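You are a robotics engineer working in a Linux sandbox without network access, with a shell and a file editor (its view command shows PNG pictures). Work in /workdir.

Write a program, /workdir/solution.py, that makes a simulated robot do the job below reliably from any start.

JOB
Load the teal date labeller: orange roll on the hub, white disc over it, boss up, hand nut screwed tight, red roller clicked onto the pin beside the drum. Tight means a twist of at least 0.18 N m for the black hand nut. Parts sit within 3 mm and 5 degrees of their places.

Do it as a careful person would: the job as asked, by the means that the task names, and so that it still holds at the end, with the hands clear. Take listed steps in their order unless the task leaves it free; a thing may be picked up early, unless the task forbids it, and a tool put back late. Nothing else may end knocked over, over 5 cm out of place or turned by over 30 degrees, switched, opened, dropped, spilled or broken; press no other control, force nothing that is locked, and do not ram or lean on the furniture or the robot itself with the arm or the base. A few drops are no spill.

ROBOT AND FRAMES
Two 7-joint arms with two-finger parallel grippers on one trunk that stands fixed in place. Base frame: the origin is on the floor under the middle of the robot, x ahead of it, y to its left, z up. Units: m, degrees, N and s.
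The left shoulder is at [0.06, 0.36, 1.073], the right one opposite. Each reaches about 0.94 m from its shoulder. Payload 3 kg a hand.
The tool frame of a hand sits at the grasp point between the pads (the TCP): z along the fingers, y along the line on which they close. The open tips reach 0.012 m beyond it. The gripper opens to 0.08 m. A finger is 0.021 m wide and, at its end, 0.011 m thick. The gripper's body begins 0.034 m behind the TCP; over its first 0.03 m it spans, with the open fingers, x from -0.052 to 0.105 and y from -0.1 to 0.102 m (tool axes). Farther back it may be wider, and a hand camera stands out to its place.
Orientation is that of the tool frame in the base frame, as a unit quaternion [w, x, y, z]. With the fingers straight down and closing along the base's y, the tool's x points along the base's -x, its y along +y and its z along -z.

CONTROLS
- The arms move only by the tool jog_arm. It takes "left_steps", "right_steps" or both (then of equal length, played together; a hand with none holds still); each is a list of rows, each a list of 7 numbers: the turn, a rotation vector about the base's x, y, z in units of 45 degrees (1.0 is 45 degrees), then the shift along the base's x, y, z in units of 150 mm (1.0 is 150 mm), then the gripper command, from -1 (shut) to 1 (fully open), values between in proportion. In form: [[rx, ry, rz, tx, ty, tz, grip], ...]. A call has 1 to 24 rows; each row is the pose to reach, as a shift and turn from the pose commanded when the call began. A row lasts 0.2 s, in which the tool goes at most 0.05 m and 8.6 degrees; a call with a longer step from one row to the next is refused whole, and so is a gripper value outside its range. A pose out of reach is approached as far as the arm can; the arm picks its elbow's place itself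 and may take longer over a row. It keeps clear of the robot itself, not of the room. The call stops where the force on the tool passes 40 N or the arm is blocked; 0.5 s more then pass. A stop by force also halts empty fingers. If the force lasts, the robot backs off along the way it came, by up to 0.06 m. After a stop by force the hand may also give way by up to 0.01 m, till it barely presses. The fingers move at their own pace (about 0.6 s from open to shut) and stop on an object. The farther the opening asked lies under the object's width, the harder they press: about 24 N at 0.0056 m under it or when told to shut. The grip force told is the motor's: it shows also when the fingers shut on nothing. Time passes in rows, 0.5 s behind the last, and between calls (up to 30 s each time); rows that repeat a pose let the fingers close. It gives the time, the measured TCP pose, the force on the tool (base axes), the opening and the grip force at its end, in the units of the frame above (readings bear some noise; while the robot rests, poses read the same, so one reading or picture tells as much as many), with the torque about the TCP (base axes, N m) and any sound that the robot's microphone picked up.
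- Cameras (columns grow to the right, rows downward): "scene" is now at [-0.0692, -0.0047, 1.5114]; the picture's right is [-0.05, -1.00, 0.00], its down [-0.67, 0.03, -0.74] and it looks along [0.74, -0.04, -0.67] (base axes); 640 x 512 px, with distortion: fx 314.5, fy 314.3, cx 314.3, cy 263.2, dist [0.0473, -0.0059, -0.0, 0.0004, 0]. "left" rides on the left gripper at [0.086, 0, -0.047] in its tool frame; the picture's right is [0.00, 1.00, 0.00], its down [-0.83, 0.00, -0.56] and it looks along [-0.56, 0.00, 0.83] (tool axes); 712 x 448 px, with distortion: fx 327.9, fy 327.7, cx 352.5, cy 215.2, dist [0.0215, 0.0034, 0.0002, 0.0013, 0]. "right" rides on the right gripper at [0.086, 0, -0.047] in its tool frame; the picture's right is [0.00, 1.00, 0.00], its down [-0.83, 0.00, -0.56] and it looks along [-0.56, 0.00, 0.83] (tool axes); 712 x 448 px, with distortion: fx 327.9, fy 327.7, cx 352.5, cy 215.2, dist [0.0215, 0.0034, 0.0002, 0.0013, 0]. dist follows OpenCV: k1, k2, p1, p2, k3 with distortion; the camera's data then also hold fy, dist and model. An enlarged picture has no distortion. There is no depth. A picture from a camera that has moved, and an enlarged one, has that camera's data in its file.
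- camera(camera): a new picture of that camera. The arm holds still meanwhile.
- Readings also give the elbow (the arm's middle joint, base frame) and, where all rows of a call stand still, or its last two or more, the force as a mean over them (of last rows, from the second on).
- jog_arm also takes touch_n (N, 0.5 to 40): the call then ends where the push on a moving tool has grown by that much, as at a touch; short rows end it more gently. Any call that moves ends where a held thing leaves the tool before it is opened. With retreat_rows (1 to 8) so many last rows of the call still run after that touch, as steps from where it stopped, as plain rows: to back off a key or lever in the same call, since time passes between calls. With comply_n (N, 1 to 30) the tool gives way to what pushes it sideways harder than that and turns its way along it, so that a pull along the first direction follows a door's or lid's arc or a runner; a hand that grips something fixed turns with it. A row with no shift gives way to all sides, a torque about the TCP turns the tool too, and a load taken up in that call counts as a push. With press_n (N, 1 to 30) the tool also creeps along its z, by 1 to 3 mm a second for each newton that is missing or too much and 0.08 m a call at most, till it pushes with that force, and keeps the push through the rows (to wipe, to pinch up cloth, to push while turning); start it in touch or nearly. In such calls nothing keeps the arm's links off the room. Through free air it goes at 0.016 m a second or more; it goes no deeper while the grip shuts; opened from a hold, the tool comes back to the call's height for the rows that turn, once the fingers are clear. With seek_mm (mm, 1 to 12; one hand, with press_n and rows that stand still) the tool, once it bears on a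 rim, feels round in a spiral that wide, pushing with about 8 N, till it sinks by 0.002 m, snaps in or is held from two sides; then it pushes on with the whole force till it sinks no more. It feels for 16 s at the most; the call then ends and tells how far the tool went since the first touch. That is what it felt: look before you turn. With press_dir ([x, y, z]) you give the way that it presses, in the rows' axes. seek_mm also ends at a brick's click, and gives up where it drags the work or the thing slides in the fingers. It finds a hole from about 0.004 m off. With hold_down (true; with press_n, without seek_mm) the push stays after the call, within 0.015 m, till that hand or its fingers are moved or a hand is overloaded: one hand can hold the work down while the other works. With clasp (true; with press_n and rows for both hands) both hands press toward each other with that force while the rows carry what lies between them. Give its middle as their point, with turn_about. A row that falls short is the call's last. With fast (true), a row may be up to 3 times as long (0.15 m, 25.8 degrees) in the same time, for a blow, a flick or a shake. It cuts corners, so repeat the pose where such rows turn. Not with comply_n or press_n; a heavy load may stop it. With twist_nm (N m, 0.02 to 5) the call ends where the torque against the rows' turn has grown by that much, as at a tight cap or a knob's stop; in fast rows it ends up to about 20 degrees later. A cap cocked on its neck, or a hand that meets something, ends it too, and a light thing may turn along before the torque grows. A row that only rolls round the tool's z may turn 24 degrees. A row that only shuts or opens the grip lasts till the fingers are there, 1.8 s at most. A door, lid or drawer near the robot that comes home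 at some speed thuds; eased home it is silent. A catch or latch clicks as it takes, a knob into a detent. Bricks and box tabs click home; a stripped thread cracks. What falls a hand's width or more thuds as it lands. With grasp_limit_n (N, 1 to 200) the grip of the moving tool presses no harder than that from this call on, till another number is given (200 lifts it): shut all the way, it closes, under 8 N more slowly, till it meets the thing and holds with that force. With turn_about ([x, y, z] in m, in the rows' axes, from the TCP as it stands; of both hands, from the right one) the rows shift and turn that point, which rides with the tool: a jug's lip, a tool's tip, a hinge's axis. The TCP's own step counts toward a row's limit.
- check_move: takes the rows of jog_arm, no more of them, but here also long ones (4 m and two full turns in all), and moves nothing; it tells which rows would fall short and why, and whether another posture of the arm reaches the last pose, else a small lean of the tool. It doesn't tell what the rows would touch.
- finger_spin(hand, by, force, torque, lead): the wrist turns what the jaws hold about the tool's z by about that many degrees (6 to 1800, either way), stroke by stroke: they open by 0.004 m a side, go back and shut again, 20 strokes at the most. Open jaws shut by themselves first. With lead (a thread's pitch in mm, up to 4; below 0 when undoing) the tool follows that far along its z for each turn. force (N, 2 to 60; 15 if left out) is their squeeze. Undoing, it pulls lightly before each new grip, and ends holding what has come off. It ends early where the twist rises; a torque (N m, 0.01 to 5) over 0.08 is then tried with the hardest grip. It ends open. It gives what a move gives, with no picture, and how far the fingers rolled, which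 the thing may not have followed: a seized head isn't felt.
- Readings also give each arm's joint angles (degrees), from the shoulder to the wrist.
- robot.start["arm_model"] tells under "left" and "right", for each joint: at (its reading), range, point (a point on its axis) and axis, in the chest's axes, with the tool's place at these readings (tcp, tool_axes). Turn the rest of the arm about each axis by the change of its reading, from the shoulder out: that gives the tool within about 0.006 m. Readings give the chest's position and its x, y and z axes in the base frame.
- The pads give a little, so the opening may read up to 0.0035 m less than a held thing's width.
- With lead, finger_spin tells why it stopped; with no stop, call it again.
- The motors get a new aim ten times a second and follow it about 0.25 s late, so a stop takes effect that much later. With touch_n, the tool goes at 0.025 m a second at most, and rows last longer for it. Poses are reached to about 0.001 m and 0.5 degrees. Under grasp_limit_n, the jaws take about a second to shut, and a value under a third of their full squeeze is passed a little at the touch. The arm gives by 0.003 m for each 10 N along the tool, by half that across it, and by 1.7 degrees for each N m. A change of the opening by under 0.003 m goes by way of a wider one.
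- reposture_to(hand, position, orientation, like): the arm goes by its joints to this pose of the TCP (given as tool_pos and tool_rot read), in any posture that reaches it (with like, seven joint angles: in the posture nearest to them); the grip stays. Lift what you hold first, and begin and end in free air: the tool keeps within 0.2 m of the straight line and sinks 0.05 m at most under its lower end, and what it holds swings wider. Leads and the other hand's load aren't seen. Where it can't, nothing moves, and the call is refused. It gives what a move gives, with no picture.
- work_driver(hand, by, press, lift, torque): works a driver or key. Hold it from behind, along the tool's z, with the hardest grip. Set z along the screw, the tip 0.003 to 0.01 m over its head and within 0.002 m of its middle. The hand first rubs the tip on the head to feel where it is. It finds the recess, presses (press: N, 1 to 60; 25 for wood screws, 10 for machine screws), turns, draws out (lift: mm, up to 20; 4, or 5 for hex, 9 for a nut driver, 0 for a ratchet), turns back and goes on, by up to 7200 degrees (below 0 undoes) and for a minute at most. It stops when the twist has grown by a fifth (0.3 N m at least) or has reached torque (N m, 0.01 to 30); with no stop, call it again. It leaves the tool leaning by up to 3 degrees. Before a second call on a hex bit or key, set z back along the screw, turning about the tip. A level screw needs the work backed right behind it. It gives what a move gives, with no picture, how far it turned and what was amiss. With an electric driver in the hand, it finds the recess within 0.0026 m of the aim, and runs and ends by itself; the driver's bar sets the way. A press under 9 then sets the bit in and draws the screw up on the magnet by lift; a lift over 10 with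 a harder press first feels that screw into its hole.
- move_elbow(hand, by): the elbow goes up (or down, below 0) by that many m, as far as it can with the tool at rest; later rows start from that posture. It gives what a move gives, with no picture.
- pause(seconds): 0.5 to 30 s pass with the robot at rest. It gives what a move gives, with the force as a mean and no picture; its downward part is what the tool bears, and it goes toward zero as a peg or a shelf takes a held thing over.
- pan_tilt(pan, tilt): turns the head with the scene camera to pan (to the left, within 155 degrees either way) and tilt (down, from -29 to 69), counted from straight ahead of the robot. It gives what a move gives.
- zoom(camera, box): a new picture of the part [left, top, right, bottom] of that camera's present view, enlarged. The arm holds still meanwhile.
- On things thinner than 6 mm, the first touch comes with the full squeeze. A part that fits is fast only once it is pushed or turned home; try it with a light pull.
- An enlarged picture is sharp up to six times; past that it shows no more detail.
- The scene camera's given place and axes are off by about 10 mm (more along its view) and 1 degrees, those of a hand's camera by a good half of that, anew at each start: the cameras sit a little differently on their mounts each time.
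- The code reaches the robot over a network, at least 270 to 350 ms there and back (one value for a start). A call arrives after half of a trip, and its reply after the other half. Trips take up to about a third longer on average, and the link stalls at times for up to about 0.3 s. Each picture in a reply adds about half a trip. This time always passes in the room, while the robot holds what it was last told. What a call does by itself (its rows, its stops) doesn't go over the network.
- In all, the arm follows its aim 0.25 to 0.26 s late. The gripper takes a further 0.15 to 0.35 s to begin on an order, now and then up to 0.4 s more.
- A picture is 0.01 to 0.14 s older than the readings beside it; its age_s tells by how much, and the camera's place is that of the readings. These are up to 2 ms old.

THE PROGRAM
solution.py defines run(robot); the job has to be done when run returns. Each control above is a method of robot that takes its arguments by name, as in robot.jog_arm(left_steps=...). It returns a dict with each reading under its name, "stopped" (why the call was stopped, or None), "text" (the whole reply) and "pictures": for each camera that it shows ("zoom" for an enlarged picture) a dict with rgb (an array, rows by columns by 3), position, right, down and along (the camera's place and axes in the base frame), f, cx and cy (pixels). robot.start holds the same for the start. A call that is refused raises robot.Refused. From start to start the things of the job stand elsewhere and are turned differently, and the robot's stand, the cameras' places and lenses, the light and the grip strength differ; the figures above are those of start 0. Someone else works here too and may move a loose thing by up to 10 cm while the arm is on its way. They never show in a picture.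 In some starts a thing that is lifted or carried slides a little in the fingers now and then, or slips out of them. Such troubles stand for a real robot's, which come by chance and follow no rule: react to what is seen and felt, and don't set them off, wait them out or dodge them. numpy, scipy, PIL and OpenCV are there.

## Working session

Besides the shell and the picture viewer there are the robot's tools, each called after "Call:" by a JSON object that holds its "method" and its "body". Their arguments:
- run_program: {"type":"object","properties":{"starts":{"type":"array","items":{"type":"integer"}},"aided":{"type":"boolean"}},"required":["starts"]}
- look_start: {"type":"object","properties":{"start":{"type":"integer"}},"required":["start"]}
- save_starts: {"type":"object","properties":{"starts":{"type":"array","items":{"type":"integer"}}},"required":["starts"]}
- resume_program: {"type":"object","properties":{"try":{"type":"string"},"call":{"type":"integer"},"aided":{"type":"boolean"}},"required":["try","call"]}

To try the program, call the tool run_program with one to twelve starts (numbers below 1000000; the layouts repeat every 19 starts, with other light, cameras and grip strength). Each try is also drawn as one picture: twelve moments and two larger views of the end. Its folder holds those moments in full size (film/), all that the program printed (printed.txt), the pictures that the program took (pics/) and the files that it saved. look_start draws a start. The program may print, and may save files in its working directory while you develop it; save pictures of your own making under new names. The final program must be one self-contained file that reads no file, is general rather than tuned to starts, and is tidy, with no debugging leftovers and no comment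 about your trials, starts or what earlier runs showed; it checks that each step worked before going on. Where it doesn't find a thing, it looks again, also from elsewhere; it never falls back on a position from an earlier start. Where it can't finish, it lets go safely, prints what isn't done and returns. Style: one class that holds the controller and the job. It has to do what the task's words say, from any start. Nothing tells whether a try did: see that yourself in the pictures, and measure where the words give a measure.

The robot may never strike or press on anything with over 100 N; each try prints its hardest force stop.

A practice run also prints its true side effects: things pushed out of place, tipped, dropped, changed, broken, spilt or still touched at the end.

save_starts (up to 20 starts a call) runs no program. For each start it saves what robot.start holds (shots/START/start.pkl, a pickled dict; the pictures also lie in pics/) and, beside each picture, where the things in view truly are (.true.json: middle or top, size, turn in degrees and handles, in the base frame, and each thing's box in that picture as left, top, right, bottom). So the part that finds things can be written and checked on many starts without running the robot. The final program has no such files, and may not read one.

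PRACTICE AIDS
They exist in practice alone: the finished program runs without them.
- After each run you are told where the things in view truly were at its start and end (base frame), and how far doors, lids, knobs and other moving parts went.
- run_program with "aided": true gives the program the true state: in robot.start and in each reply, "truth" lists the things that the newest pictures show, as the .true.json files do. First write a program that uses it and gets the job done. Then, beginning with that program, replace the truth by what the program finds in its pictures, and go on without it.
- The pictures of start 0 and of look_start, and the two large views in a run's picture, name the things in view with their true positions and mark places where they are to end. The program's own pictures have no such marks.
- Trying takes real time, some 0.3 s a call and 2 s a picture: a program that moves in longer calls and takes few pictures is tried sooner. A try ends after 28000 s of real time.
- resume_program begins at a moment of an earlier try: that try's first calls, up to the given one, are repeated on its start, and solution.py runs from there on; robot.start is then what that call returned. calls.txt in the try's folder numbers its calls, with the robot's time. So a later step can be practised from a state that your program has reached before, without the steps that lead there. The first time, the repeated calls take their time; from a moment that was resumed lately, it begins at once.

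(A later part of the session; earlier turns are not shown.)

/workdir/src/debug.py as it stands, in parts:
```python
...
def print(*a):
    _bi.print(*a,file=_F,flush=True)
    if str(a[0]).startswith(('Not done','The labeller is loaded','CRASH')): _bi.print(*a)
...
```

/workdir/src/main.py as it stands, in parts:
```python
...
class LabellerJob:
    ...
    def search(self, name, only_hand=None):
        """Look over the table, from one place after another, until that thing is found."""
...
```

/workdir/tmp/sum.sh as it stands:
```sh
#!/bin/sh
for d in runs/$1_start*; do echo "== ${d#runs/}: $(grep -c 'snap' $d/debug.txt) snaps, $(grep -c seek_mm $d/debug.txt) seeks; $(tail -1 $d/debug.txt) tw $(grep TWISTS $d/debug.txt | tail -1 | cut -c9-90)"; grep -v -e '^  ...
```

View /workdir/tmp/m.png

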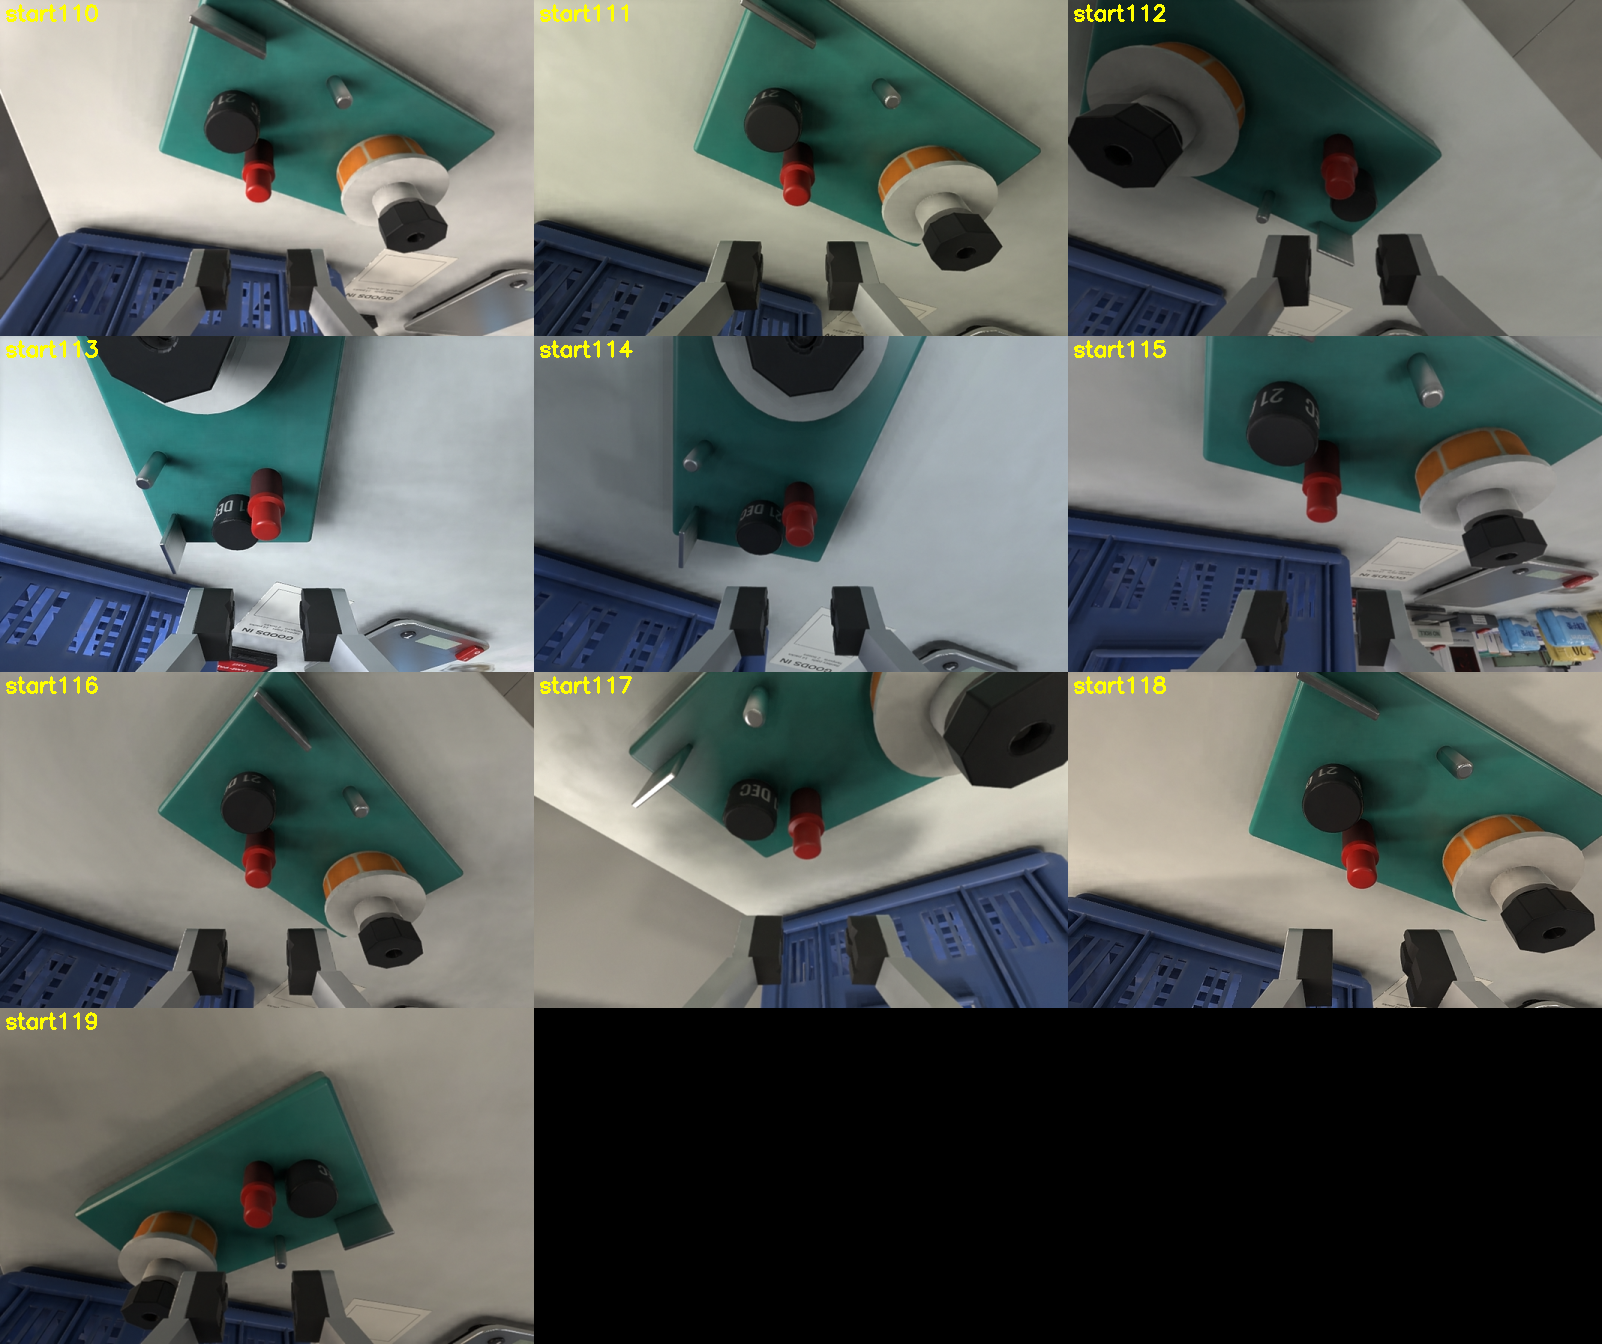

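```bash
cd /workdir; sed -n 36,110p runs/028_start113/calls.txt | paste - - - ; ls runs/028_start113/pics | grep png | head -60 | tr '\n' ' '; cat dev.sh; cat src/debug.py | head -120
```

```text
36 70.4 s jog_arm	37 70.7 s zoom	38 74.7 s jog_arm
39 75.0 s zoom	40 80.5 s jog_arm	41 83.3 s jog_arm
42 83.6 s zoom	43 105.3 s jog_arm	44 107.0 s jog_arm
45 110.4 s jog_arm	46 112.0 s jog_arm	47 112.3 s zoom
48 114.0 s jog_arm	49 115.0 s jog_arm	50 116.5 s jog_arm
51 116.8 s zoom	52 118.0 s jog_arm	53 120.1 s jog_arm
54 121.2 s jog_arm	55 123.2 s jog_arm	56 126.0 s jog_arm
57 127.8 s jog_arm	58 130.1 s jog_arm	59 131.2 s jog_arm
60 131.5 s zoom	61 134.8 s jog_arm	62 135.1 s zoom
63 138.3 s jog_arm	64 138.6 s zoom	65 143.9 s jog_arm
66 148.1 s jog_arm	67 148.4 s zoom	68 151.1 s jog_arm
69 153.1 s jog_arm	70 154.1 s jog_arm	71 154.4 s zoom
72 155.9 s jog_arm	73 156.3 s zoom	74 157.7 s jog_arm
75 157.9 s zoom	76 161.6 s jog_arm	77 165.8 s jog_arm
78 166.1 s zoom	79 169.1 s jog_arm	80 171.1 s jog_arm
81 171.4 s zoom	82 172.8 s jog_arm	83 173.1 s zoom
84 174.4 s jog_arm	85 174.7 s zoom	86 178.4 s jog_arm
87 182.4 s jog_arm	88 182.7 s zoom	89 185.5 s jog_arm
90 187.2 s jog_arm	91 187.4 s zoom	92 189.5 s jog_arm
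93 191.2 s jog_arm	94 193.0 s jog_arm	95 193.3 s zoom
96 197.3 s jog_arm	97 199.3 s jog_arm	98 201.1 s jog_arm
99 201.4 s zoom	100 203.1 s jog_arm	101 204.6 s jog_arm
102 204.9 s zoom	103 206.2 s jog_arm	104 208.0 s jog_arm
105 209.0 s jog_arm	106 210.9 s jog_arm	107 212.4 s jog_arm
108 213.9 s jog_arm	109 216.8 s jog_arm	110 217.8 s jog_arm
000_left.png 000_right.png 000_scene.png 003_zoom.png 007_zoom.png 010_zoom.png 012_zoom.png 015_zoom.png 018_zoom.png 033_zoom.png 040_zoom.png 042_zoom.png 045_zoom.png 047_zoom.png 050_zoom.png 054_zoom.png 061_zoom.png 065_zoom.png 076_zoom.png 079_zoom.png 081_zoom.png 085_zoom.png 090_zoom.png 092_zoom.png 094_zoom.png 098_zoom.png 102_zoom.png 104_zoom.png 106_zoom.png 110_zoom.png 113_zoom.png 118_zoom.png 122_zoom.png 126_zoom.png 136_zoom.png 138_zoom.png 140_zoom.png 143_zoom.png 147_zoom.png 152_zoom.png 157_zoom.png 160_zoom.png 170_zoom.png 172_zoom.png 175_zoom.png 178_zoom.png 181_zoom.png 184_zoom.png 288_zoom.png 292_zoom.png 297_zoom.png 300_zoom.png 309_zoom.png 311_zoom.png 313_zoom.png 317_zoom.png 320_zoom.png #!/bin/sh
cat /workdir/src/main.py /workdir/src/debug.py > /workdir/solution.py; python3 -m py_compile /workdir/solution.py


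# ---- development wrapper ----
import pickle as _pk, traceback as _tb, time as _tm
np.set_printoptions(precision=4, suppress=True, linewidth=220)
import builtins as _bi
_F=open('debug.txt','w')
def print(*a):
    _bi.print(*a,file=_F,flush=True)
    if str(a[0]).startswith(('Not done','The labeller is loaded','CRASH')): _bi.print(*a)
def _d(T): return 'None' if T is None else f'{(T[:3,3]*1000).round(1)} yaw {heading(T):.1f} slant {slant(T):.1f}'
_N={'labeller':'date labeller','roll':'orange label roll','disc':'white guide disc','nut':'black hand nut','roller':'red ink roller','crate':'picking crate'}
DROPS={}
class Dev(LabellerJob):
    def __init__(s,robot):
        super().__init__(robot); s.log=[]; s.truth={}; s.ncall=0; s.quiet=False
        s.rng=np.random.default_rng(int(abs(robot.start['left_force'][0]*1000+robot.start['left_tool_pos'][0]*1e5))); s.drops={k:m for k,m in ((k,s.rng.choice(v)) for k,v in DROPS.items()) if m}
        for nm in ('jog_arm','zoom','pan_tilt','pause','check_move','camera','reposture_to'):
            def wrap(f,nm=nm):
                def g(**k):
                    r=f(**k); s.ncall+=1
                    for t in r.get('truth',[]) or []: s.truth[t['name']]=t
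                    s.lastreply=r; s.t=r.get('time',getattr(s,'t',0)); return r
                return g
            if not hasattr(s,'_R'): s._R=Record(start=robot.start,Refused=robot.Refused)
            setattr(s._R,nm,wrap(getattr(robot,nm)))
        s.robot=s._R
    def tr(s,name):
        t=s.truth.get(_N.get(name,'picking crate')); return '' if not t else f"truth {t['centre']} yaw {t.get('yaw')} tilt {t.get('tilt')} {t.get('foot_top_z')}"
    def jog(s,hand,poses,**o):
        try: return super().jog(hand,poses,**o)
        finally:
            r=s.lastreply; T=s.tools[hand]; extra={k:v for k,v in s.lastreply.items() if k not in s.robot.start and 'mean' not in k and 'allow' not in k and k!='truth'}
            if 'right_force' not in r: print('   REFUSED',o)
            elif not s.quiet or r['stopped'] or 'twist_nm' in o:
                print(f"   c{s.ncall} t{r['time']} {hand[0]} n{len(poses)} {o or ''} at {(T[:3,3]*1000).round(1)} yaw {heading(T):.0f} err {((T[:3,3]-poses[-1][:3,3])*1000).round(1)} {norm(turn(T,poses[-1])):.1f} F{r[hand+'_force']} T{r[hand+'_wrist_torque']} gap {r[hand+'_finger_gap']} {r[hand+'_grip_force']} {(r['stopped'] or '')[:70]} { {k:v for k,v in extra.items() if 'stopped' not in k} or ''}")
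    def look(s,c):
        v=super().look(c)
        s.log.append(dict(cam=c,shot={k:s.lastreply['pictures']['zoom'][k] for k in ('rgb','f','cx','cy')},camera=v.camera.copy(),tool=v.tool,gap=s.gaps.get(c,0.08),poses={k:p.copy() for k,p in s.poses.items()},load=s.load and dict(vars(s.load)),fitted=list(s.fitted),bare=np.packbits(s.bare),table=s.table,truth=dict(s.truth),call=s.ncall,mounts=dict(s.corrections),who=[f.name for f in _tb.extract_stack() if f.name not in ('look','look_past_load')][-1]))
        print(f'  LOOK {len(s.log)-1} c{s.ncall} {c} {s.log[-1]["who"]}'); return v
    def fit(s,views,name,pose,play,*a,**k):
        r=super().fit(views,name,pose,play,*a,**k); who=_tb.extract_stack(limit=4)
        if not (who[-2].name=='measure_load' and r[1]>0.8 and norm(r[0][:3,3]-pose[:3,3])<0.0004) and 'find_part' not in [w.name for w in who] and 'find_upset' not in [w.name for w in who] and 'sight_labeller' not in [w.name for w in who]:
            print(f'  fit {name} [{who[-2].name}] {_d(r[0])} share {r[1]:.2f} moved {((r[0][:3,3]-pose[:3,3])*1000).round(1)} {s.tr(name)}')
        return r
    def find_part(s,v,name):
        r=super().find_part(v,name); print('  find',name,_d(r),s.tr(name)); return r
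    def measure_load(s,v):
        g=s.load.grip.copy(); super().measure_load(v); n=s.load.grip
        if norm(n[:3,3]-g[:3,3])>0.0008 or norm(turn(g,n))>2: print('  LOAD',s.load.name,'change',((n[:3,3]-g[:3,3])*1000).round(1),turn(g,n).round(1),'now',(n[:3,3]*1000).round(1))
    def calibrate(s,v,table_play):
        super().calibrate(v,table_play); print('  table',round(s.table,4))
    def feel_table_height(s,h):
        super().feel_table_height(h); print('  felt table',round(s.table,4))
    def plan(s,name):
        t=_tm.time(); r=super().plan(name); print('  PLAN',name,r.hand,'lean %.0f'%s.upright_lean(inv(r.tool)),'yaw %.0f'%heading(r.tool),'direct' if r.direct else 'VIA TABLE','cost %.1f'%r.cost,'%.1fs'%(_tm.time()-t)); return r
    def bare_spot(s):
        t=_tm.time(); r=super().bare_spot(); print('  SPOT',_d(r),'lean %.0f'%s.upright_lean(inv(r)),'needed %.0f'%s.upright_lean(s.load.grip),'%.1fs'%(_tm.time()-t)); return r
    def find_upset(s,vs,name):
        t=_tm.time(); r=super().find_upset(vs,name); print('  UPSET',name,_d(r),'mid',r is not None and (apply(r,[0,0,PARTS[name].height/2])*1000).round(1),s.tr(name),'%.1fs'%(_tm.time()-t)); return r
    def insert(s):
        name,hand=s.load.name,s.load.hand
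        if name in s.drops:
            mode=s.drops.pop(name); here=s.tools[hand]; rng=s.rng
            goal=raised(s.stance_at_seat(name,hand,s.load.grip).tool,s.entry(name)+HOVER)
            if mode=='way':
                goal=goal.copy(); d=here[:2,3]-goal[:2,3]; goal[:2,3]+=d/norm(d)*min(rng.uniform(0,0.09),norm(d))
            else:
                p=s.poses['labeller'][:3,3]+[rng.uniform(-0.02,0.02),rng.uniform(0.17,0.2),0.08]
                goal=frame(*p)@s.leaning(rng.uniform(-60,60),0); goal=s.drawn_in(hand,goal)
                if mode=='tip': goal=goal@frame(ry=-55)
                if mode=='flip': goal=raised(goal,0.06)@frame(ry=-88)
            s.travel(hand,goal); print('DROP',name,mode,_d(s.tools[hand]))
            s.let_go(); del s.poses[name]; raise RuntimeError('dropped on purpose')
        super().insert()
    def unwind(s,h):
        print('UNWIND',h,_d(s.tools[h]),s.joints[h]); super().unwind(h); print('UNWOUND',h,_d(s.tools[h]),s.joints[h])
    def route(s,h,goal,load):
        r=super().route(h,goal,load)
        if r[1]<0.006: print('  NARROW',round(r[1]*1000,1))
        return r
    def sweep(s,*a):
        r=super().sweep(*a); print('  SWEEP',r[0],'lean %.0f'%s.upright_lean(r[1]),r[2:]); return r
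    def stroke(s,*a,**k):
        s.quiet=True
        try:
            r=super().stroke(*a,**k)
            if r: print('  TWISTS',r)
            return r
        finally: s.quiet=False
def run(robot):
    j=Dev(robot); t=_tm.time()
    try: j.run()
    except Exception: print('CRASH',_tb.format_exc())
    finally:
        _pk.dump(j.log,open('log.pkl','wb')); print('real',round(_tm.time()-t),'cpu',round(_tm.process_time()),'calls',j.ncall,'sim',j.t)
```

```bash
cd /workdir; ./dev.sh; echo built
```

```text
built
```

Call:
{"method": "run_program", "body": {"starts": [110,113], "aided": true}}

```text
start 110: the program ran to its end; ended at 506 s after 271 calls; force stops 0; side effects: none; picture: runs/029_start110/film.png
truly, at the start (base frame, m): date labeller middle [0.606, -0.152, 0.887], turned -100.0 degrees; orange label roll middle [0.526, 0.072, 0.861], turned 53.0 degrees; white guide disc middle [0.619, 0.062, 0.858], turned 99.0 degrees; black hand nut middle [0.471, -0.146, 0.858], turned 124.0 degrees; red ink roller middle [0.72, -0.25, 0.87], turned 73.0 degrees; bench scale tare button middle [0.739, 0.175, 0.869], slid to -0.0 (shut 0.0, open 0.002); scale power switch middle [0.739, 0.288, 0.872], turned to -9.0 degrees (shut -9.0, open 9.0); bench scale middle [0.825, 0.23, 0.859], turned -90.0 degrees; goods-in card middle [0.805, 0.045, 0.85], turned -87.0 degrees
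truly, at the end (base frame, m): date labeller middle [0.606, -0.153, 0.887], turned -100.0 degrees; orange label roll middle [0.614, -0.109, 0.885], turned 44.0 degrees; white guide disc middle [0.614, -0.108, 0.904], turned 87.0 degrees; black hand nut middle [0.614, -0.109, 0.921], turned 107.0 degrees; red ink roller middle [0.622, -0.192, 0.894], turned 90.0 degrees
truly, parts that move: bench scale tare button slides from 0 (shut) to 2 (open) mm: -0 at the start, -0 to -0 on the way, -0 at the end; scale power switch turns from -9 (shut) to 9 (open) degrees: -9 at the start, -9 to -9 on the way, -9 at the end; ink pad lid turns from 0 (shut) to 175 (open) degrees: -0 at the start, -0 to -0 on the way, -0 at the end; print key slides from 0 (shut) to 3 (open) mm: -0 at the start, -0 to -0 on the way, -0 at the end
The labeller is loaded.

start 113: the program ran to its end; ended at 467 s after 257 calls; force stops 0; side effects: none; picture: runs/029_start113/film.png
truly, at the start (base frame, m): date labeller middle [0.739, -0.025, 0.887], turned 28.0 degrees; orange label roll middle [0.666, 0.205, 0.861], turned 53.0 degrees; white guide disc middle [0.834, 0.175, 0.858], turned -177.0 degrees; black hand nut middle [0.791, -0.186, 0.858], turned 161.0 degrees; red ink roller middle [0.855, -0.185, 0.87], turned 128.0 degrees
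truly, at the end (base frame, m): date labeller middle [0.739, -0.025, 0.887], turned 28.0 degrees; orange label roll middle [0.699, -0.047, 0.885], turned 35.0 degrees; white guide disc middle [0.699, -0.047, 0.904], turned 163.0 degrees; black hand nut middle [0.7, -0.047, 0.921], turned 151.0 degrees; red ink roller middle [0.76, 0.011, 0.894], turned 134.0 degrees
truly, parts that move: bench scale tare button slides from 0 (shut) to 2 (open) mm: -0 at the start, -0 to -0 on the way, -0 at the end; scale power switch turns from -9 (shut) to 9 (open) degrees: -9 at the start, -9 to -9 on the way, -9 at the end; ink pad lid turns from 0 (shut) to 175 (open) degrees: -0 at the start, -0 to -0 on the way, -0 at the end; print key slides from 0 (shut) to 3 (open) mm: -0 at the start, -0 to -0 on the way, -0 at the end; printer lid latch slides from 0 (shut) to 7 (open) mm: -0 at the start, -0 to -0 on the way, -0 at the end; printer power switch turns from -9 (shut) to 9 (open) degrees: -9 at the start, -9 to -9 on the way, -9 at the end
The labeller is loaded.
```

```bash
cd /workdir; cp src/main.py solution.py; tmp/sum.sh 029; grep -n "press_n\|seek" runs/029_start11[03]/debug.txt | cut -c1-330; grep -n "not gone home" runs/0*/debug.txt runs/028*/printed.txt | cut -c1-120
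```

```text
== 029_start110: 1 snaps, 1 seeks; real 639 cpu 48 calls 271 sim 506.3 tw  [0.11, 0.18, 0.21, 0.27, 0.27, 0.23]
      1 The roll has not gone home; lifting it again.
== 029_start113: 1 snaps, 0 seeks; real 606 cpu 46 calls 257 sim 466.5 tw  [0.05, 0.09, 0.11, 0.15, 0.26, 0.17, 0.17, 0.48]
runs/029_start110/debug.txt:91:   c67 t148.3 l n17 {'press_n': 10, 'press_dir': [0, 0, -1], 'comply_n': 2} at [ 615.9 -109.6  916.9] yaw -40 err [ 0.5 -0.6 -0.3] 0.2 F[0.9, -0.3, 9.4] T[0.04, 0.11, -0.01] gap 0.0548 41.0  
runs/029_start110/debug.txt:111:   c78 t166.4 l n17 {'press_n': 10, 'press_dir': [0, 0, -1], 'comply_n': 2} at [ 613.4 -108.8  894.5] yaw -40 err [  0.    0.4 -22.2] 0.2 F[-0.4, 0.7, 8.9] T[-0.07, 0.02, 0.02] gap 0.0548 40.8  
runs/029_start110/debug.txt:163:   c110 t221.2 l n10 {'press_n': 10, 'press_dir': [0, 0, -1], 'comply_n': 2} at [ 613.4 -107.5  914.6] yaw -40 err [ 0.5 -0.5 -9.2] 0.2 F[-0.9, 1.7, 10.3] T[0.04, 0.07, -0.02] gap 0.0246 41.0  
runs/029_start110/debug.txt:215:   c141 t265.4 r n8 {'press_n': 10, 'press_dir': [0, 0, -1], 'comply_n': 2} at [ 615.1 -107.7  940.7] yaw 24 err [0.1 0.  0. ] 0.9 F[-0.6, 0.1, 8.6] T[0.04, -0.02, 0.02] gap 0.0305 40.8  
runs/029_start110/debug.txt:216:   c142 t271.5 r n2 {'press_n': 10, 'press_dir': [0, 0, -1], 'seek_mm': 3} at [ 613.7 -108.   935.8] yaw 25 err [-1.4 -0.3 -4.9] 1.0 F[0.9, 0.3, 0.8] T[0.0, 0.0, 0.01] gap 0.0305 41.1 stopped in row 2 (right hand): it sank and bears again, or is held fro {'the right tool went since the first touch
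runs/029_start110/debug.txt:300:   c264 t495.9 r n6 {'press_n': 10, 'press_dir': [0, 0, -1], 'comply_n': 2} at [ 622.3 -192.   914.7] yaw 17 err [-0.1  0.  -0.1] 0.2 F[1.1, 0.4, 9.9] T[0.03, 0.06, -0.01] gap 0.012 40.5  
runs/029_start113/debug.txt:98:   c63 t139.8 l n6 {'press_n': 10, 'press_dir': [0, 0, -1], 'comply_n': 2} at [698.8 -46.5 895.2] yaw -33 err [ 0.1 -0.2 -0.7] 0.5 F[-0.1, 2.3, 8.6] T[0.04, 0.05, -0.05] gap 0.055 24.0  
runs/029_start113/debug.txt:157:   c96 t188.9 l n10 {'press_n': 10, 'press_dir': [0, 0, -1], 'comply_n': 2} at [698.6 -46.8 916.9] yaw -33 err [ 0.5 -0.4 -9.7] 0.3 F[1.2, 0.9, 9.1] T[-0.01, 0.06, -0.05] gap 0.0242 24.3  
runs/029_start113/debug.txt:208:   c128 t235.7 r n6 {'press_n': 10, 'press_dir': [0, 0, -1], 'comply_n': 2} at [699.9 -46.3 935.7] yaw 26 err [-0.2  0.1 -1. ] 0.4 F[-0.5, 1.6, 10.9] T[-0.04, 0.07, 0.0] gap 0.0313 24.3  
runs/029_start113/debug.txt:283:   c251 t456.3 r n6 {'press_n': 10, 'press_dir': [0, 0, -1], 'comply_n': 2} at [761.1  11.9 913.8] yaw 18 err [-0.1  0.   0. ] 0.3 F[-0.5, -0.4, 10.3] T[0.05, 0.05, -0.02] gap 0.0124 24.1  
runs/021_start49/debug.txt:269:The nut has not gone home; lifting it again.
runs/021_start49/debug.txt:303:The nut has not gone home; lifting it again.
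runs/021_start49/debug.txt:326:The nut has not gone home; lifting it again.
runs/024_start4/debug.txt:107:The roll has not gone home; lifting it again.
runs/029_start110/debug.txt:94:The roll has not gone home; lifting it again.
runs/028_start110/printed.txt:2:The roll has not gone home; lifting it again.
runs/028_start113/printed.txt:2:The roll has not gone home; lifting it again.
runs/028_start113/printed.txt:3:The roll has not gone home; lifting it again.
```

```bash
cd /workdir; python3 - <<'E'
import cv2,numpy as np
ims=[]
for n in ['090','092','094','098','102','104','106','110','113','118','122','126']:
    im=cv2.imread(f'runs/028_start113/pics/{n}_zoom.png'); im=cv2.resize(im,(534,336),interpolation=cv2.INTER_AREA); cv2.putText(im,n,(5,20),0,0.7,(0,255,255),2); ims.append(im)
cv2.imwrite('tmp/m.png',np.vstack([np.hstack(ims[i:i+3]) for i in range(0,12,3)]))
E
```

```text
(no output)
```

View /workdir/tmp/m.png

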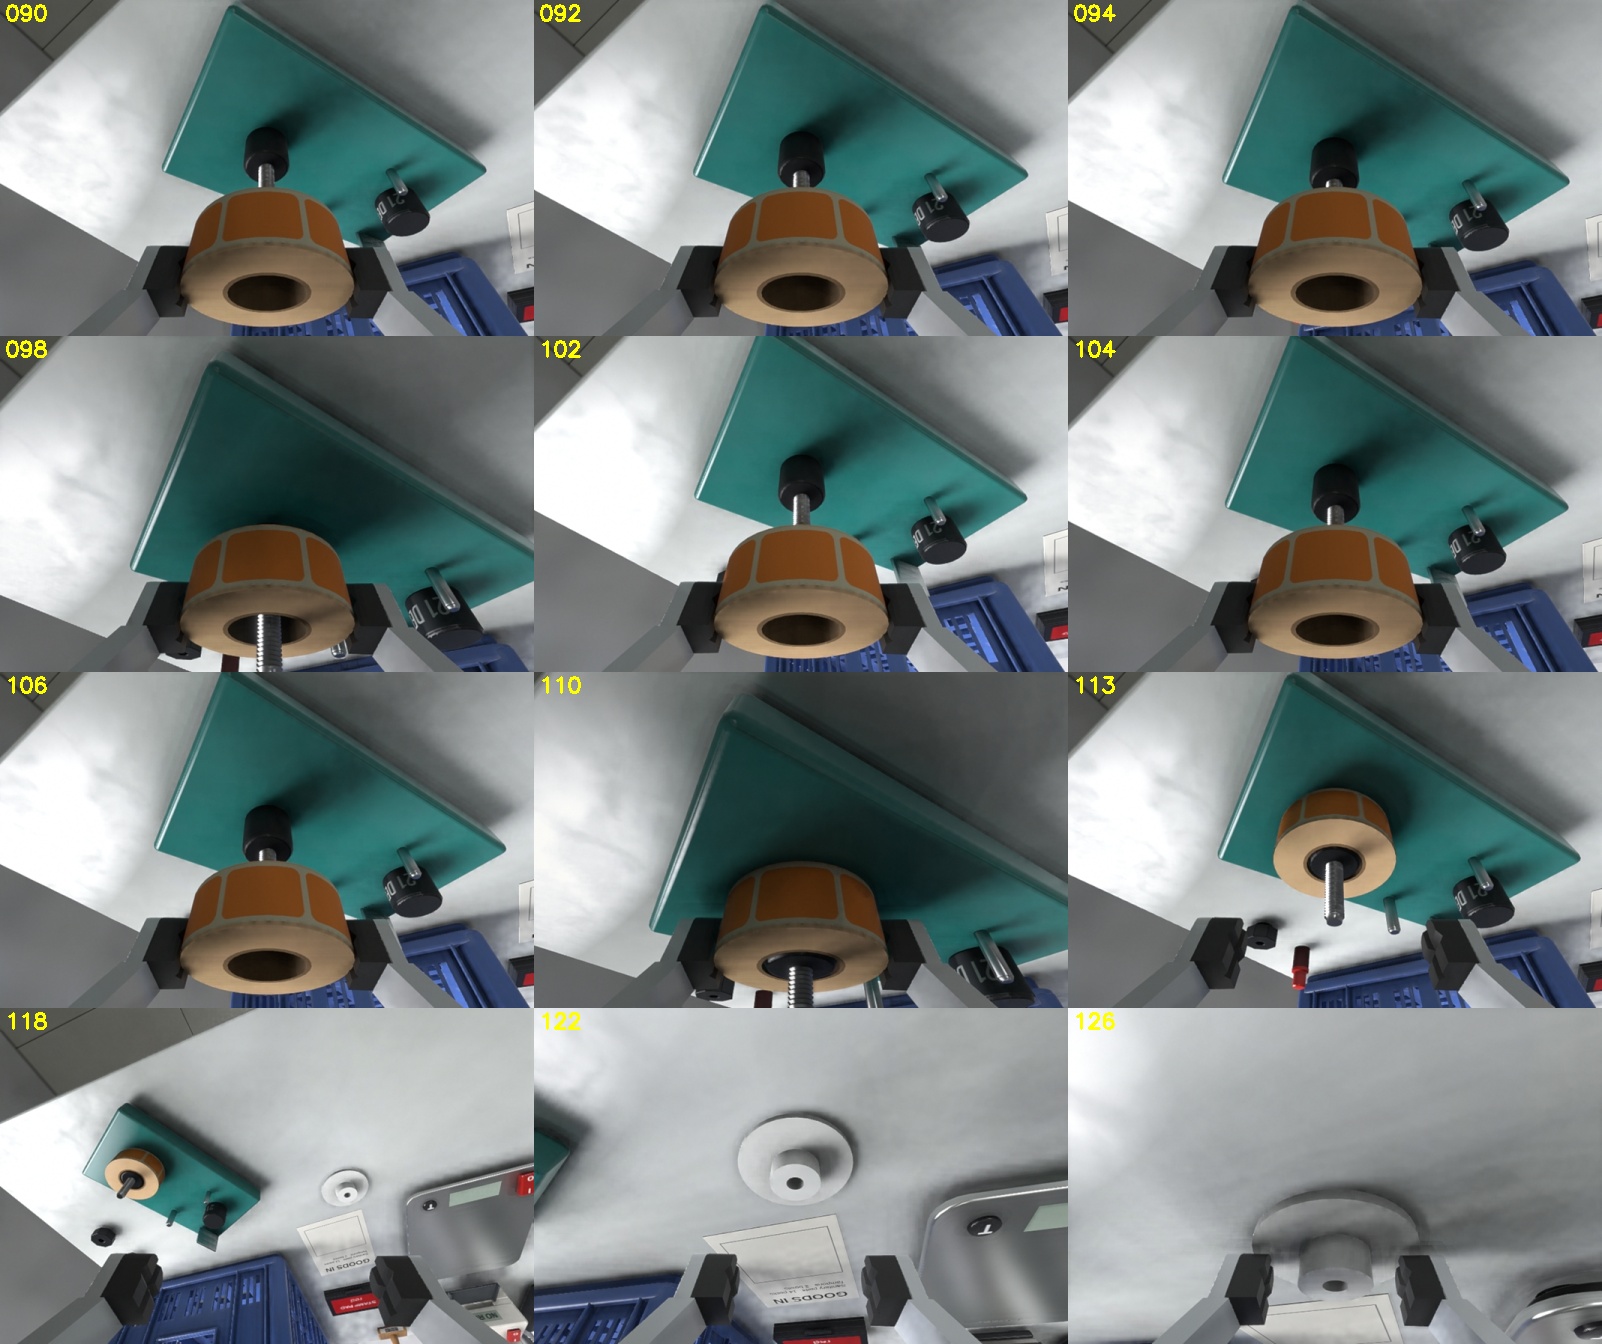

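```bash
cd /workdir; sed -n 60,116p runs/029_start110/debug.txt | cut -c1-290
```

```text
   c44 t109.7 l n2  at [ 351.3  558.8 1200.3] yaw -0 err [-0.1  0.   0. ] 0.0 F[0.1, -0.1, 1.0] T[0.02, 0.01, 0.02] gap 0.0767 0.0  
   c45 t114.2 l n14  at [ 527.    69.8 1071.4] yaw -32 err [ 1.9 -2.3  0.9] 0.3 F[-0.5, -0.1, -0.2] T[0.0, -0.03, -0.01] gap 0.0767 0.1  
   c46 t116.0 l n4  at [522.1  72.3 920.7] yaw -32 err [-3.   0.2  0. ] 0.3 F[0.0, -0.4, 1.0] T[0.02, 0.01, -0.01] gap 0.0767 0.1  
  LOOK 13 c47 left reach_for
  fit roll [place_part] [524.7  70.5 850.8] yaw -0.0 slant 0.0 share 0.96 moved [-0.4  0.4  0.1] truth [0.526, 0.072, 0.861] yaw 53.0 tilt 0 [0.85, 0.872]
   c48 t118.0 l n3  at [525.9  70.3 886.9] yaw -32 err [ 1.2 -0.2 -1.9] 0.4 F[-0.2, -0.8, 0.1] T[0.02, 0.0, 0.02] gap 0.0767 0.1  
   c49 t119.2 l n1  at [525.1  70.2 889.8] yaw -32 err [ 0.4 -0.3  1. ] 0.2 F[-0.3, -0.9, 0.2] T[0.02, -0.02, 0.01] gap 0.0767 0.1  
   c50 t120.7 l n1 {'touch_n': 4} at [524.8  71.7 871.1] yaw -32 err [0.1 1.2 0.3] 0.1 F[0.6, -0.2, -0.3] T[0.0, 0.04, 0.01] gap 0.0767 0.0  
  LOOK 14 c51 left reach_for
  fit roll [place_part] [524.8  70.4 850.8] yaw -0.0 slant 0.0 share 0.96 moved [ 0.1 -0.1 -0. ] truth [0.526, 0.072, 0.861] yaw 53.0 tilt 0 [0.85, 0.872]
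   c52 t123.1 l n1  at [525.4  69.2 870. ] yaw -32 err [ 0.6 -1.2 -0.8] 0.1 F[-0.3, 0.3, 0.6] T[0.04, -0.02, 0.0] gap 0.0767 0.0  
   c53 t124.1 l n1  at [525.3  70.8 871. ] yaw -32 err [0.5 0.4 0.2] 0.5 F[0.8, -0.3, -0.6] T[-0.01, -0.04, 0.0] gap 0.0767 0.0  
   c54 t126.2 l n2  at [525.3  70.8 870.7] yaw -32 err [ 0.   0.  -0.3] 0.1 F[0.4, 0.6, 1.0] T[-0.01, -0.01, -0.01] gap 0.0548 41.4  
   c55 t127.2 l n1  at [524.3  69.8 873.5] yaw -32 err [-0.5 -0.6 -0.3] 0.2 F[0.4, -0.4, -0.4] T[0.01, 0.04, 0.0] gap 0.0548 40.5  
   c56 t129.2 l n3 {'touch_n': 10} at [524.   70.4 901.8] yaw -32 err [-0.8 -0.   0.8] 0.2 F[-0.2, -1.4, -0.6] T[0.01, -0.04, -0.01] gap 0.0548 41.1  
   c57 t131.7 l n4  at [558.7   2.6 902. ] yaw -32 err [0.7 0.5 0.2] 0.5 F[0.7, 0.3, 0.4] T[0.01, -0.01, -0.01] gap 0.0548 40.7  
   c58 t133.5 l n4  at [560.    3.4 977.1] yaw -32 err [1.3 0.8 1.6] 0.1 F[0.9, 0.2, -0.7] T[0.0, 0.0, 0.04] gap 0.0548 40.8  
   c59 t135.8 l n7  at [ 611.6 -110.4  972.9] yaw -40 err [-1.7 -1.6 -2.6] 0.3 F[0.2, 0.4, -0.6] T[-0.01, -0.03, 0.0] gap 0.0548 41.3  
   c60 t136.8 l n1  at [ 612.9 -108.   959.9] yaw -40 err [-0.4  0.8  1.5] 0.3 F[-0.9, -0.4, -0.6] T[-0.01, -0.05, -0.06] gap 0.0548 40.6  
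  LOOK 15 c61 left hover
  fit roll [measure_load] [ 611.1 -108.4  940.8] yaw -8.4 slant 1.2 share 0.84 moved [-1.4 -0.3  0.7] truth [0.613, -0.108, 0.95] yaw 45.0 tilt 0 [0.939, 0.961]
  LOAD roll change [ 0.9 -1.2 -0.7] [-0.1  1.   0. ] now [ 1.2 -1.2 19.2]
  fit labeller [follow_labeller] [ 605.1 -153.9  850.5] yaw -99.7 slant 0.0 share 0.75 moved [-0.5 -0.9  0. ] truth [0.606, -0.152, 0.887] yaw -100.0 tilt 0 [0.85, 0.924]
   c62 t138.7 l n1 {'touch_n': 4} at [ 613.9 -107.2  951.1] yaw -40 err [-0.2  1.9  0.2] 0.2 F[-0.8, -0.1, -1.9] T[-0.01, -0.04, 0.02] gap 0.0548 41.2  
  LOOK 16 c63 left hover
  fit roll [measure_load] [ 612.4 -108.   932.3] yaw -8.4 slant 0.3 share 0.86 moved [-0.2  0.1  0.4] truth [0.614, -0.107, 0.942] yaw 44.0 tilt 2 [0.93, 0.954]
  fit labeller [follow_labeller] [ 605.1 -153.8  850.5] yaw -99.8 slant 0.0 share 0.75 moved [-0.   0.1  0. ] truth [0.606, -0.152, 0.887] yaw -100.0 tilt 0 [0.85, 0.924]
   c64 t140.3 l n1 {'touch_n': 4} at [ 614.7 -110.1  946. ] yaw -40 err [ 0.5 -1.2  0.3] 0.5 F[-0.1, 0.5, -0.1] T[-0.02, -0.01, 0.0] gap 0.0548 40.6  
  LOOK 17 c65 left hover
  fit labeller [follow_labeller] [ 604.9 -153.9  850.5] yaw -99.8 slant 0.0 share 0.72 moved [-0.2 -0.1  0. ] truth [0.606, -0.152, 0.887] yaw -100.0 tilt 0 [0.85, 0.924]
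   c66 t144.1 l n18 {'touch_n': 4} at [ 615.4 -109.   917.2] yaw -40 err [ 1.4 -0.  23.4] 0.2 F[0.5, 0.0, 1.0] T[0.0, 0.02, -0.02] gap 0.0548 40.7 stopped in row 12 (left hand): the force on the tool changed by as muc 
   c67 t148.3 l n17 {'press_n': 10, 'press_dir': [0, 0, -1], 'comply_n': 2} at [ 615.9 -109.6  916.9] yaw -40 err [ 0.5 -0.6 -0.3] 0.2 F[0.9, -0.3, 9.4] T[0.04, 0.11, -0.01] gap 0.0548 41.0  
  LOOK 18 c68 left insert
  fit labeller [follow_labeller] [ 605.1 -153.8  850.5] yaw -99.9 slant 0.0 share 0.74 moved [0.2 0.1 0. ] truth [0.606, -0.152, 0.887] yaw -100.0 tilt 0 [0.85, 0.924]
The roll has not gone home; lifting it again.
   c69 t151.3 l n1 {'touch_n': 8} at [ 614.9 -109.6  950. ] yaw -40 err [-1.   0.3 -5.8] 0.2 F[-0.4, -0.8, -0.2] T[0.05, 0.0, 0.01] gap 0.0548 41.0  
   c70 t153.3 l n1  at [ 615.8 -109.5  958.1] yaw -40 err [0.9 0.1 0.3] 0.0 F[-0.2, -0.5, 0.1] T[0.0, 0.02, 0.0] gap 0.0548 40.6  
   c71 t154.3 l n1  at [ 613.  -109.6  956.6] yaw -40 err [-1.1 -0.7 -1.2] 0.2 F[-1.0, 0.2, 0.8] T[0.01, -0.01, 0.01] gap 0.0548 40.6  
  LOOK 19 c72 left hover
  fit roll [measure_load] [ 611.4 -109.9  937.9] yaw -8.7 slant 0.4 share 0.85 moved [-0.3  0.1  0.3] truth [0.613, -0.109, 0.947] yaw 44.0 tilt 1 [0.936, 0.959]
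  fit labeller [follow_labeller] [ 605.2 -153.8  850.5] yaw -99.7 slant 0.0 share 0.73 moved [ 0.1 -0.   0. ] truth [0.606, -0.152, 0.887] yaw -100.0 tilt 0 [0.85, 0.924]
  fit roll [measure_load] [ 611.7 -110.1  937.3] yaw -8.7 slant 0.5 share 0.85 moved [ 0.3 -0.3 -0.5] truth [0.613, -0.109, 0.947] yaw 44.0 tilt 1 [0.936, 0.959]
   c73 t156.1 l n1 {'touch_n': 4} at [ 614.2 -108.4  950. ] yaw -40 err [ 0.3  0.4 -1. ] 0.1 F[-0.5, 0.4, -0.7] T[0.01, -0.04, 0.03] gap 0.0548 40.9  
  LOOK 20 c74 left hover
  fit roll [measure_load] [ 612.7 -109.   930.5] yaw -8.7 slant 0.1 share 0.85 moved [-0.3  0.2  0.5] truth [0.614, -0.108, 0.94] yaw 44.0 tilt 1 [0.928, 0.952]
  fit labeller [follow_labeller] [ 605.  -153.8  850.5] yaw -99.8 slant 0.0 share 0.73 moved [-0.2  0.1  0. ] truth [0.606, -0.152, 0.887] yaw -100.0 tilt 0 [0.85, 0.924]
   c75 t158.1 l n1 {'touch_n': 4} at [ 614.5 -108.1  947. ] yaw -40 err [0.5 0.8 1.3] 0.5 F[0.6, 0.2, 0.4] T[0.02, 0.02, -0.02] gap 0.0548 41.0  
  LOOK 21 c76 left hover
  fit labeller [follow_labeller] [ 605.2 -153.8  850.5] yaw -99.8 slant 0.0 share 0.77 moved [ 0.2 -0.   0. ] truth [0.606, -0.152, 0.887] yaw -100.0 tilt 0 [0.85, 0.924]
  fit roll [measure_load] [ 613.  -109.2  927.1] yaw -8.3 slant 0.3 share 0.84 moved [ 0.2 -0.2 -0.4] truth [0.614, -0.108, 0.937] yaw 44.0 tilt 2 [0.925, 0.949]
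   c77 t162.1 l n18 {'touch_n': 4} at [ 613.4 -109.2  916.7] yaw -40 err [-0.7 -0.4 22.7] 0.4 F[0.5, 0.4, -0.7] T[0.01, -0.01, 0.03] gap 0.0548 41.1 stopped in row 13 (left hand): the force on the tool changed by as muc 
   c78 t166.4 l n17 {'press_n': 10, 'press_dir': [0, 0, -1], 'comply_n': 2} at [ 613.4 -108.8  894.5] yaw -40 err [  0.    0.4 -22.2] 0.2 F[-0.4, 0.7, 8.9] T[-0.07, 0.02, 0.02] gap 0.0548 40.8  
  LOOK 22 c79 left insert
  fit roll [measure_load] [ 612.  -109.2  875.3] yaw -8.3 slant 1.3 share 0.86 moved [-0.4  0.4  0.3] truth [0.614, -0.109, 0.885] yaw 44.0 tilt 0 [0.874, 0.896]
  fit labeller [follow_labeller] [ 605.2 -154.   850.5] yaw -99.8 slant 0.0 share 0.72 moved [-0.  -0.2  0. ] truth [0.606, -0.153, 0.887] yaw -100.0 tilt 0 [0.85, 0.924]
   c80 t169.1 l n2  at [ 613.3 -108.8  894.5] yaw -40 err [-0.2  0.2  0. ] 0.1 F[0.0, 0.4, -0.2] T[0.0, 0.0, 0.04] gap 0.0668 0.1  
   c81 t170.7 l n4  at [ 613.1 -107.2  937.9] yaw -40 err [-0.2  1.6 -6.6] 0.4 F[-0.1, 0.1, -1.0] T[0.01, 0.0, 0.01] gap 0.0668 0.1  
```

```bash
cd /workdir; python3 - <<'E'
import re,glob
for f in sorted(glob.glob('runs/02[5679]*/debug.txt')):
    L=open(f).read().split('\n'); out=[]
    for i,l in enumerate(L):
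        if "'touch_n': 4}" in l and i+1<len(L) and 'press_n' in L[i+1]:
            g=lambda s:(re.search(r'at \[([^\]]*)\]',s).group(1),re.search(r'err \[([^\]]*)\]',s).group(1),re.search(r'gap (\S+)',s).group(1))
            a=g(l); b=g(L[i+1])
            if float(a[2])>0.05: out.append(f"touch err [{a[1]}] -> press err [{b[1]}]")
    print(f.split('/')[1],*out)
E
```

```text
025_start1 touch err [ 0.5 -0.2  0.2] -> press err [ 0.1 -0.1 -0.4]
025_start2 touch err [-0.4  0.3  0.4] -> press err [ 0.2 -0.1 -0.2]
025_start3 touch err [-0.5  0.2  1.5] -> press err [ 0.3  0.1 -1.1]
025_start7 touch err [-0.3  0.5  0.6] -> press err [ 0.1 -0.2 -0.4]
025_start8 touch err [-0.6 -0.8 21.8] -> press err [  0.1   0.5 -21.2]
025_start9 touch err [ 0.5 -0.3 22.9] -> press err [ -0.8   0.9 -22.6]
026_start1 touch err [0.2 0.1 0.6] -> press err [ 0.3 -0.2 -0.5]
026_start10 touch err [0.2 0.6 0.7] -> press err [ 0.2 -0.4 -0.4]
026_start2 touch err [-0.2 -0.1 15.3] -> press err [ -0.1  -0.2 -14.8]
026_start4 touch err [-0.1  0.4  1. ] -> press err [ 0.3 -0.2 -0.5]
026_start6 touch err [-0.5  0.6  0.9] -> press err [ 0.1  0.1 -0.7]
026_start8 touch err [-0.  -0.8 15.6] -> press err [ -0.1   0.3 -14.8]
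027_start100 touch err [-0.1 -0.1  0. ] -> press err [ 0.4  0.1 -0.3]
027_start101 touch err [ 0.2 -0.  -0.1] -> press err [ 0.3  0.2 -0.1]
027_start102 touch err [-0.6  0.5  1.1] -> press err [ 0.3 -0.4 -0.8]
027_start103 touch err [-0.7  0.4 21.2] -> press err [  0.2  -0.1 -21.3]
027_start104 touch err [ 0.2 -0.5  0. ] -> press err [ 0.  -0.1 -0.2]
027_start105 touch err [ 0.2 -0.2 21.9] -> press err [ -0.4  -0.1 -21.7]
027_start106 touch err [ 0.8  0.3 22. ] -> press err [ -0.6   0.1 -21.5]
027_start107 touch err [ 0.3 -0.4 21.9] -> press err [ -0.2  -0.1 -21.5]
027_start108 touch err [-0.3  0.   1. ] -> press err [ 0.2  0.3 -0.5]
027_start109 touch err [ 0.5  0.1 22.2] -> press err [ -0.9   0.4 -21.6]
029_start110 touch err [ 1.4 -0.  23.4] -> press err [ 0.5 -0.6 -0.3] touch err [-0.7 -0.4 22.7] -> press err [  0.    0.4 -22.2]
029_start113 touch err [-0.2 -0.   1. ] -> press err [ 0.1 -0.2 -0.7]
```

```bash
cd /workdir; cmp solution.py runs/028_start110/solution.py && echo same; rm -f runs/02[0-7]*/log.pkl
```

```text
same
```

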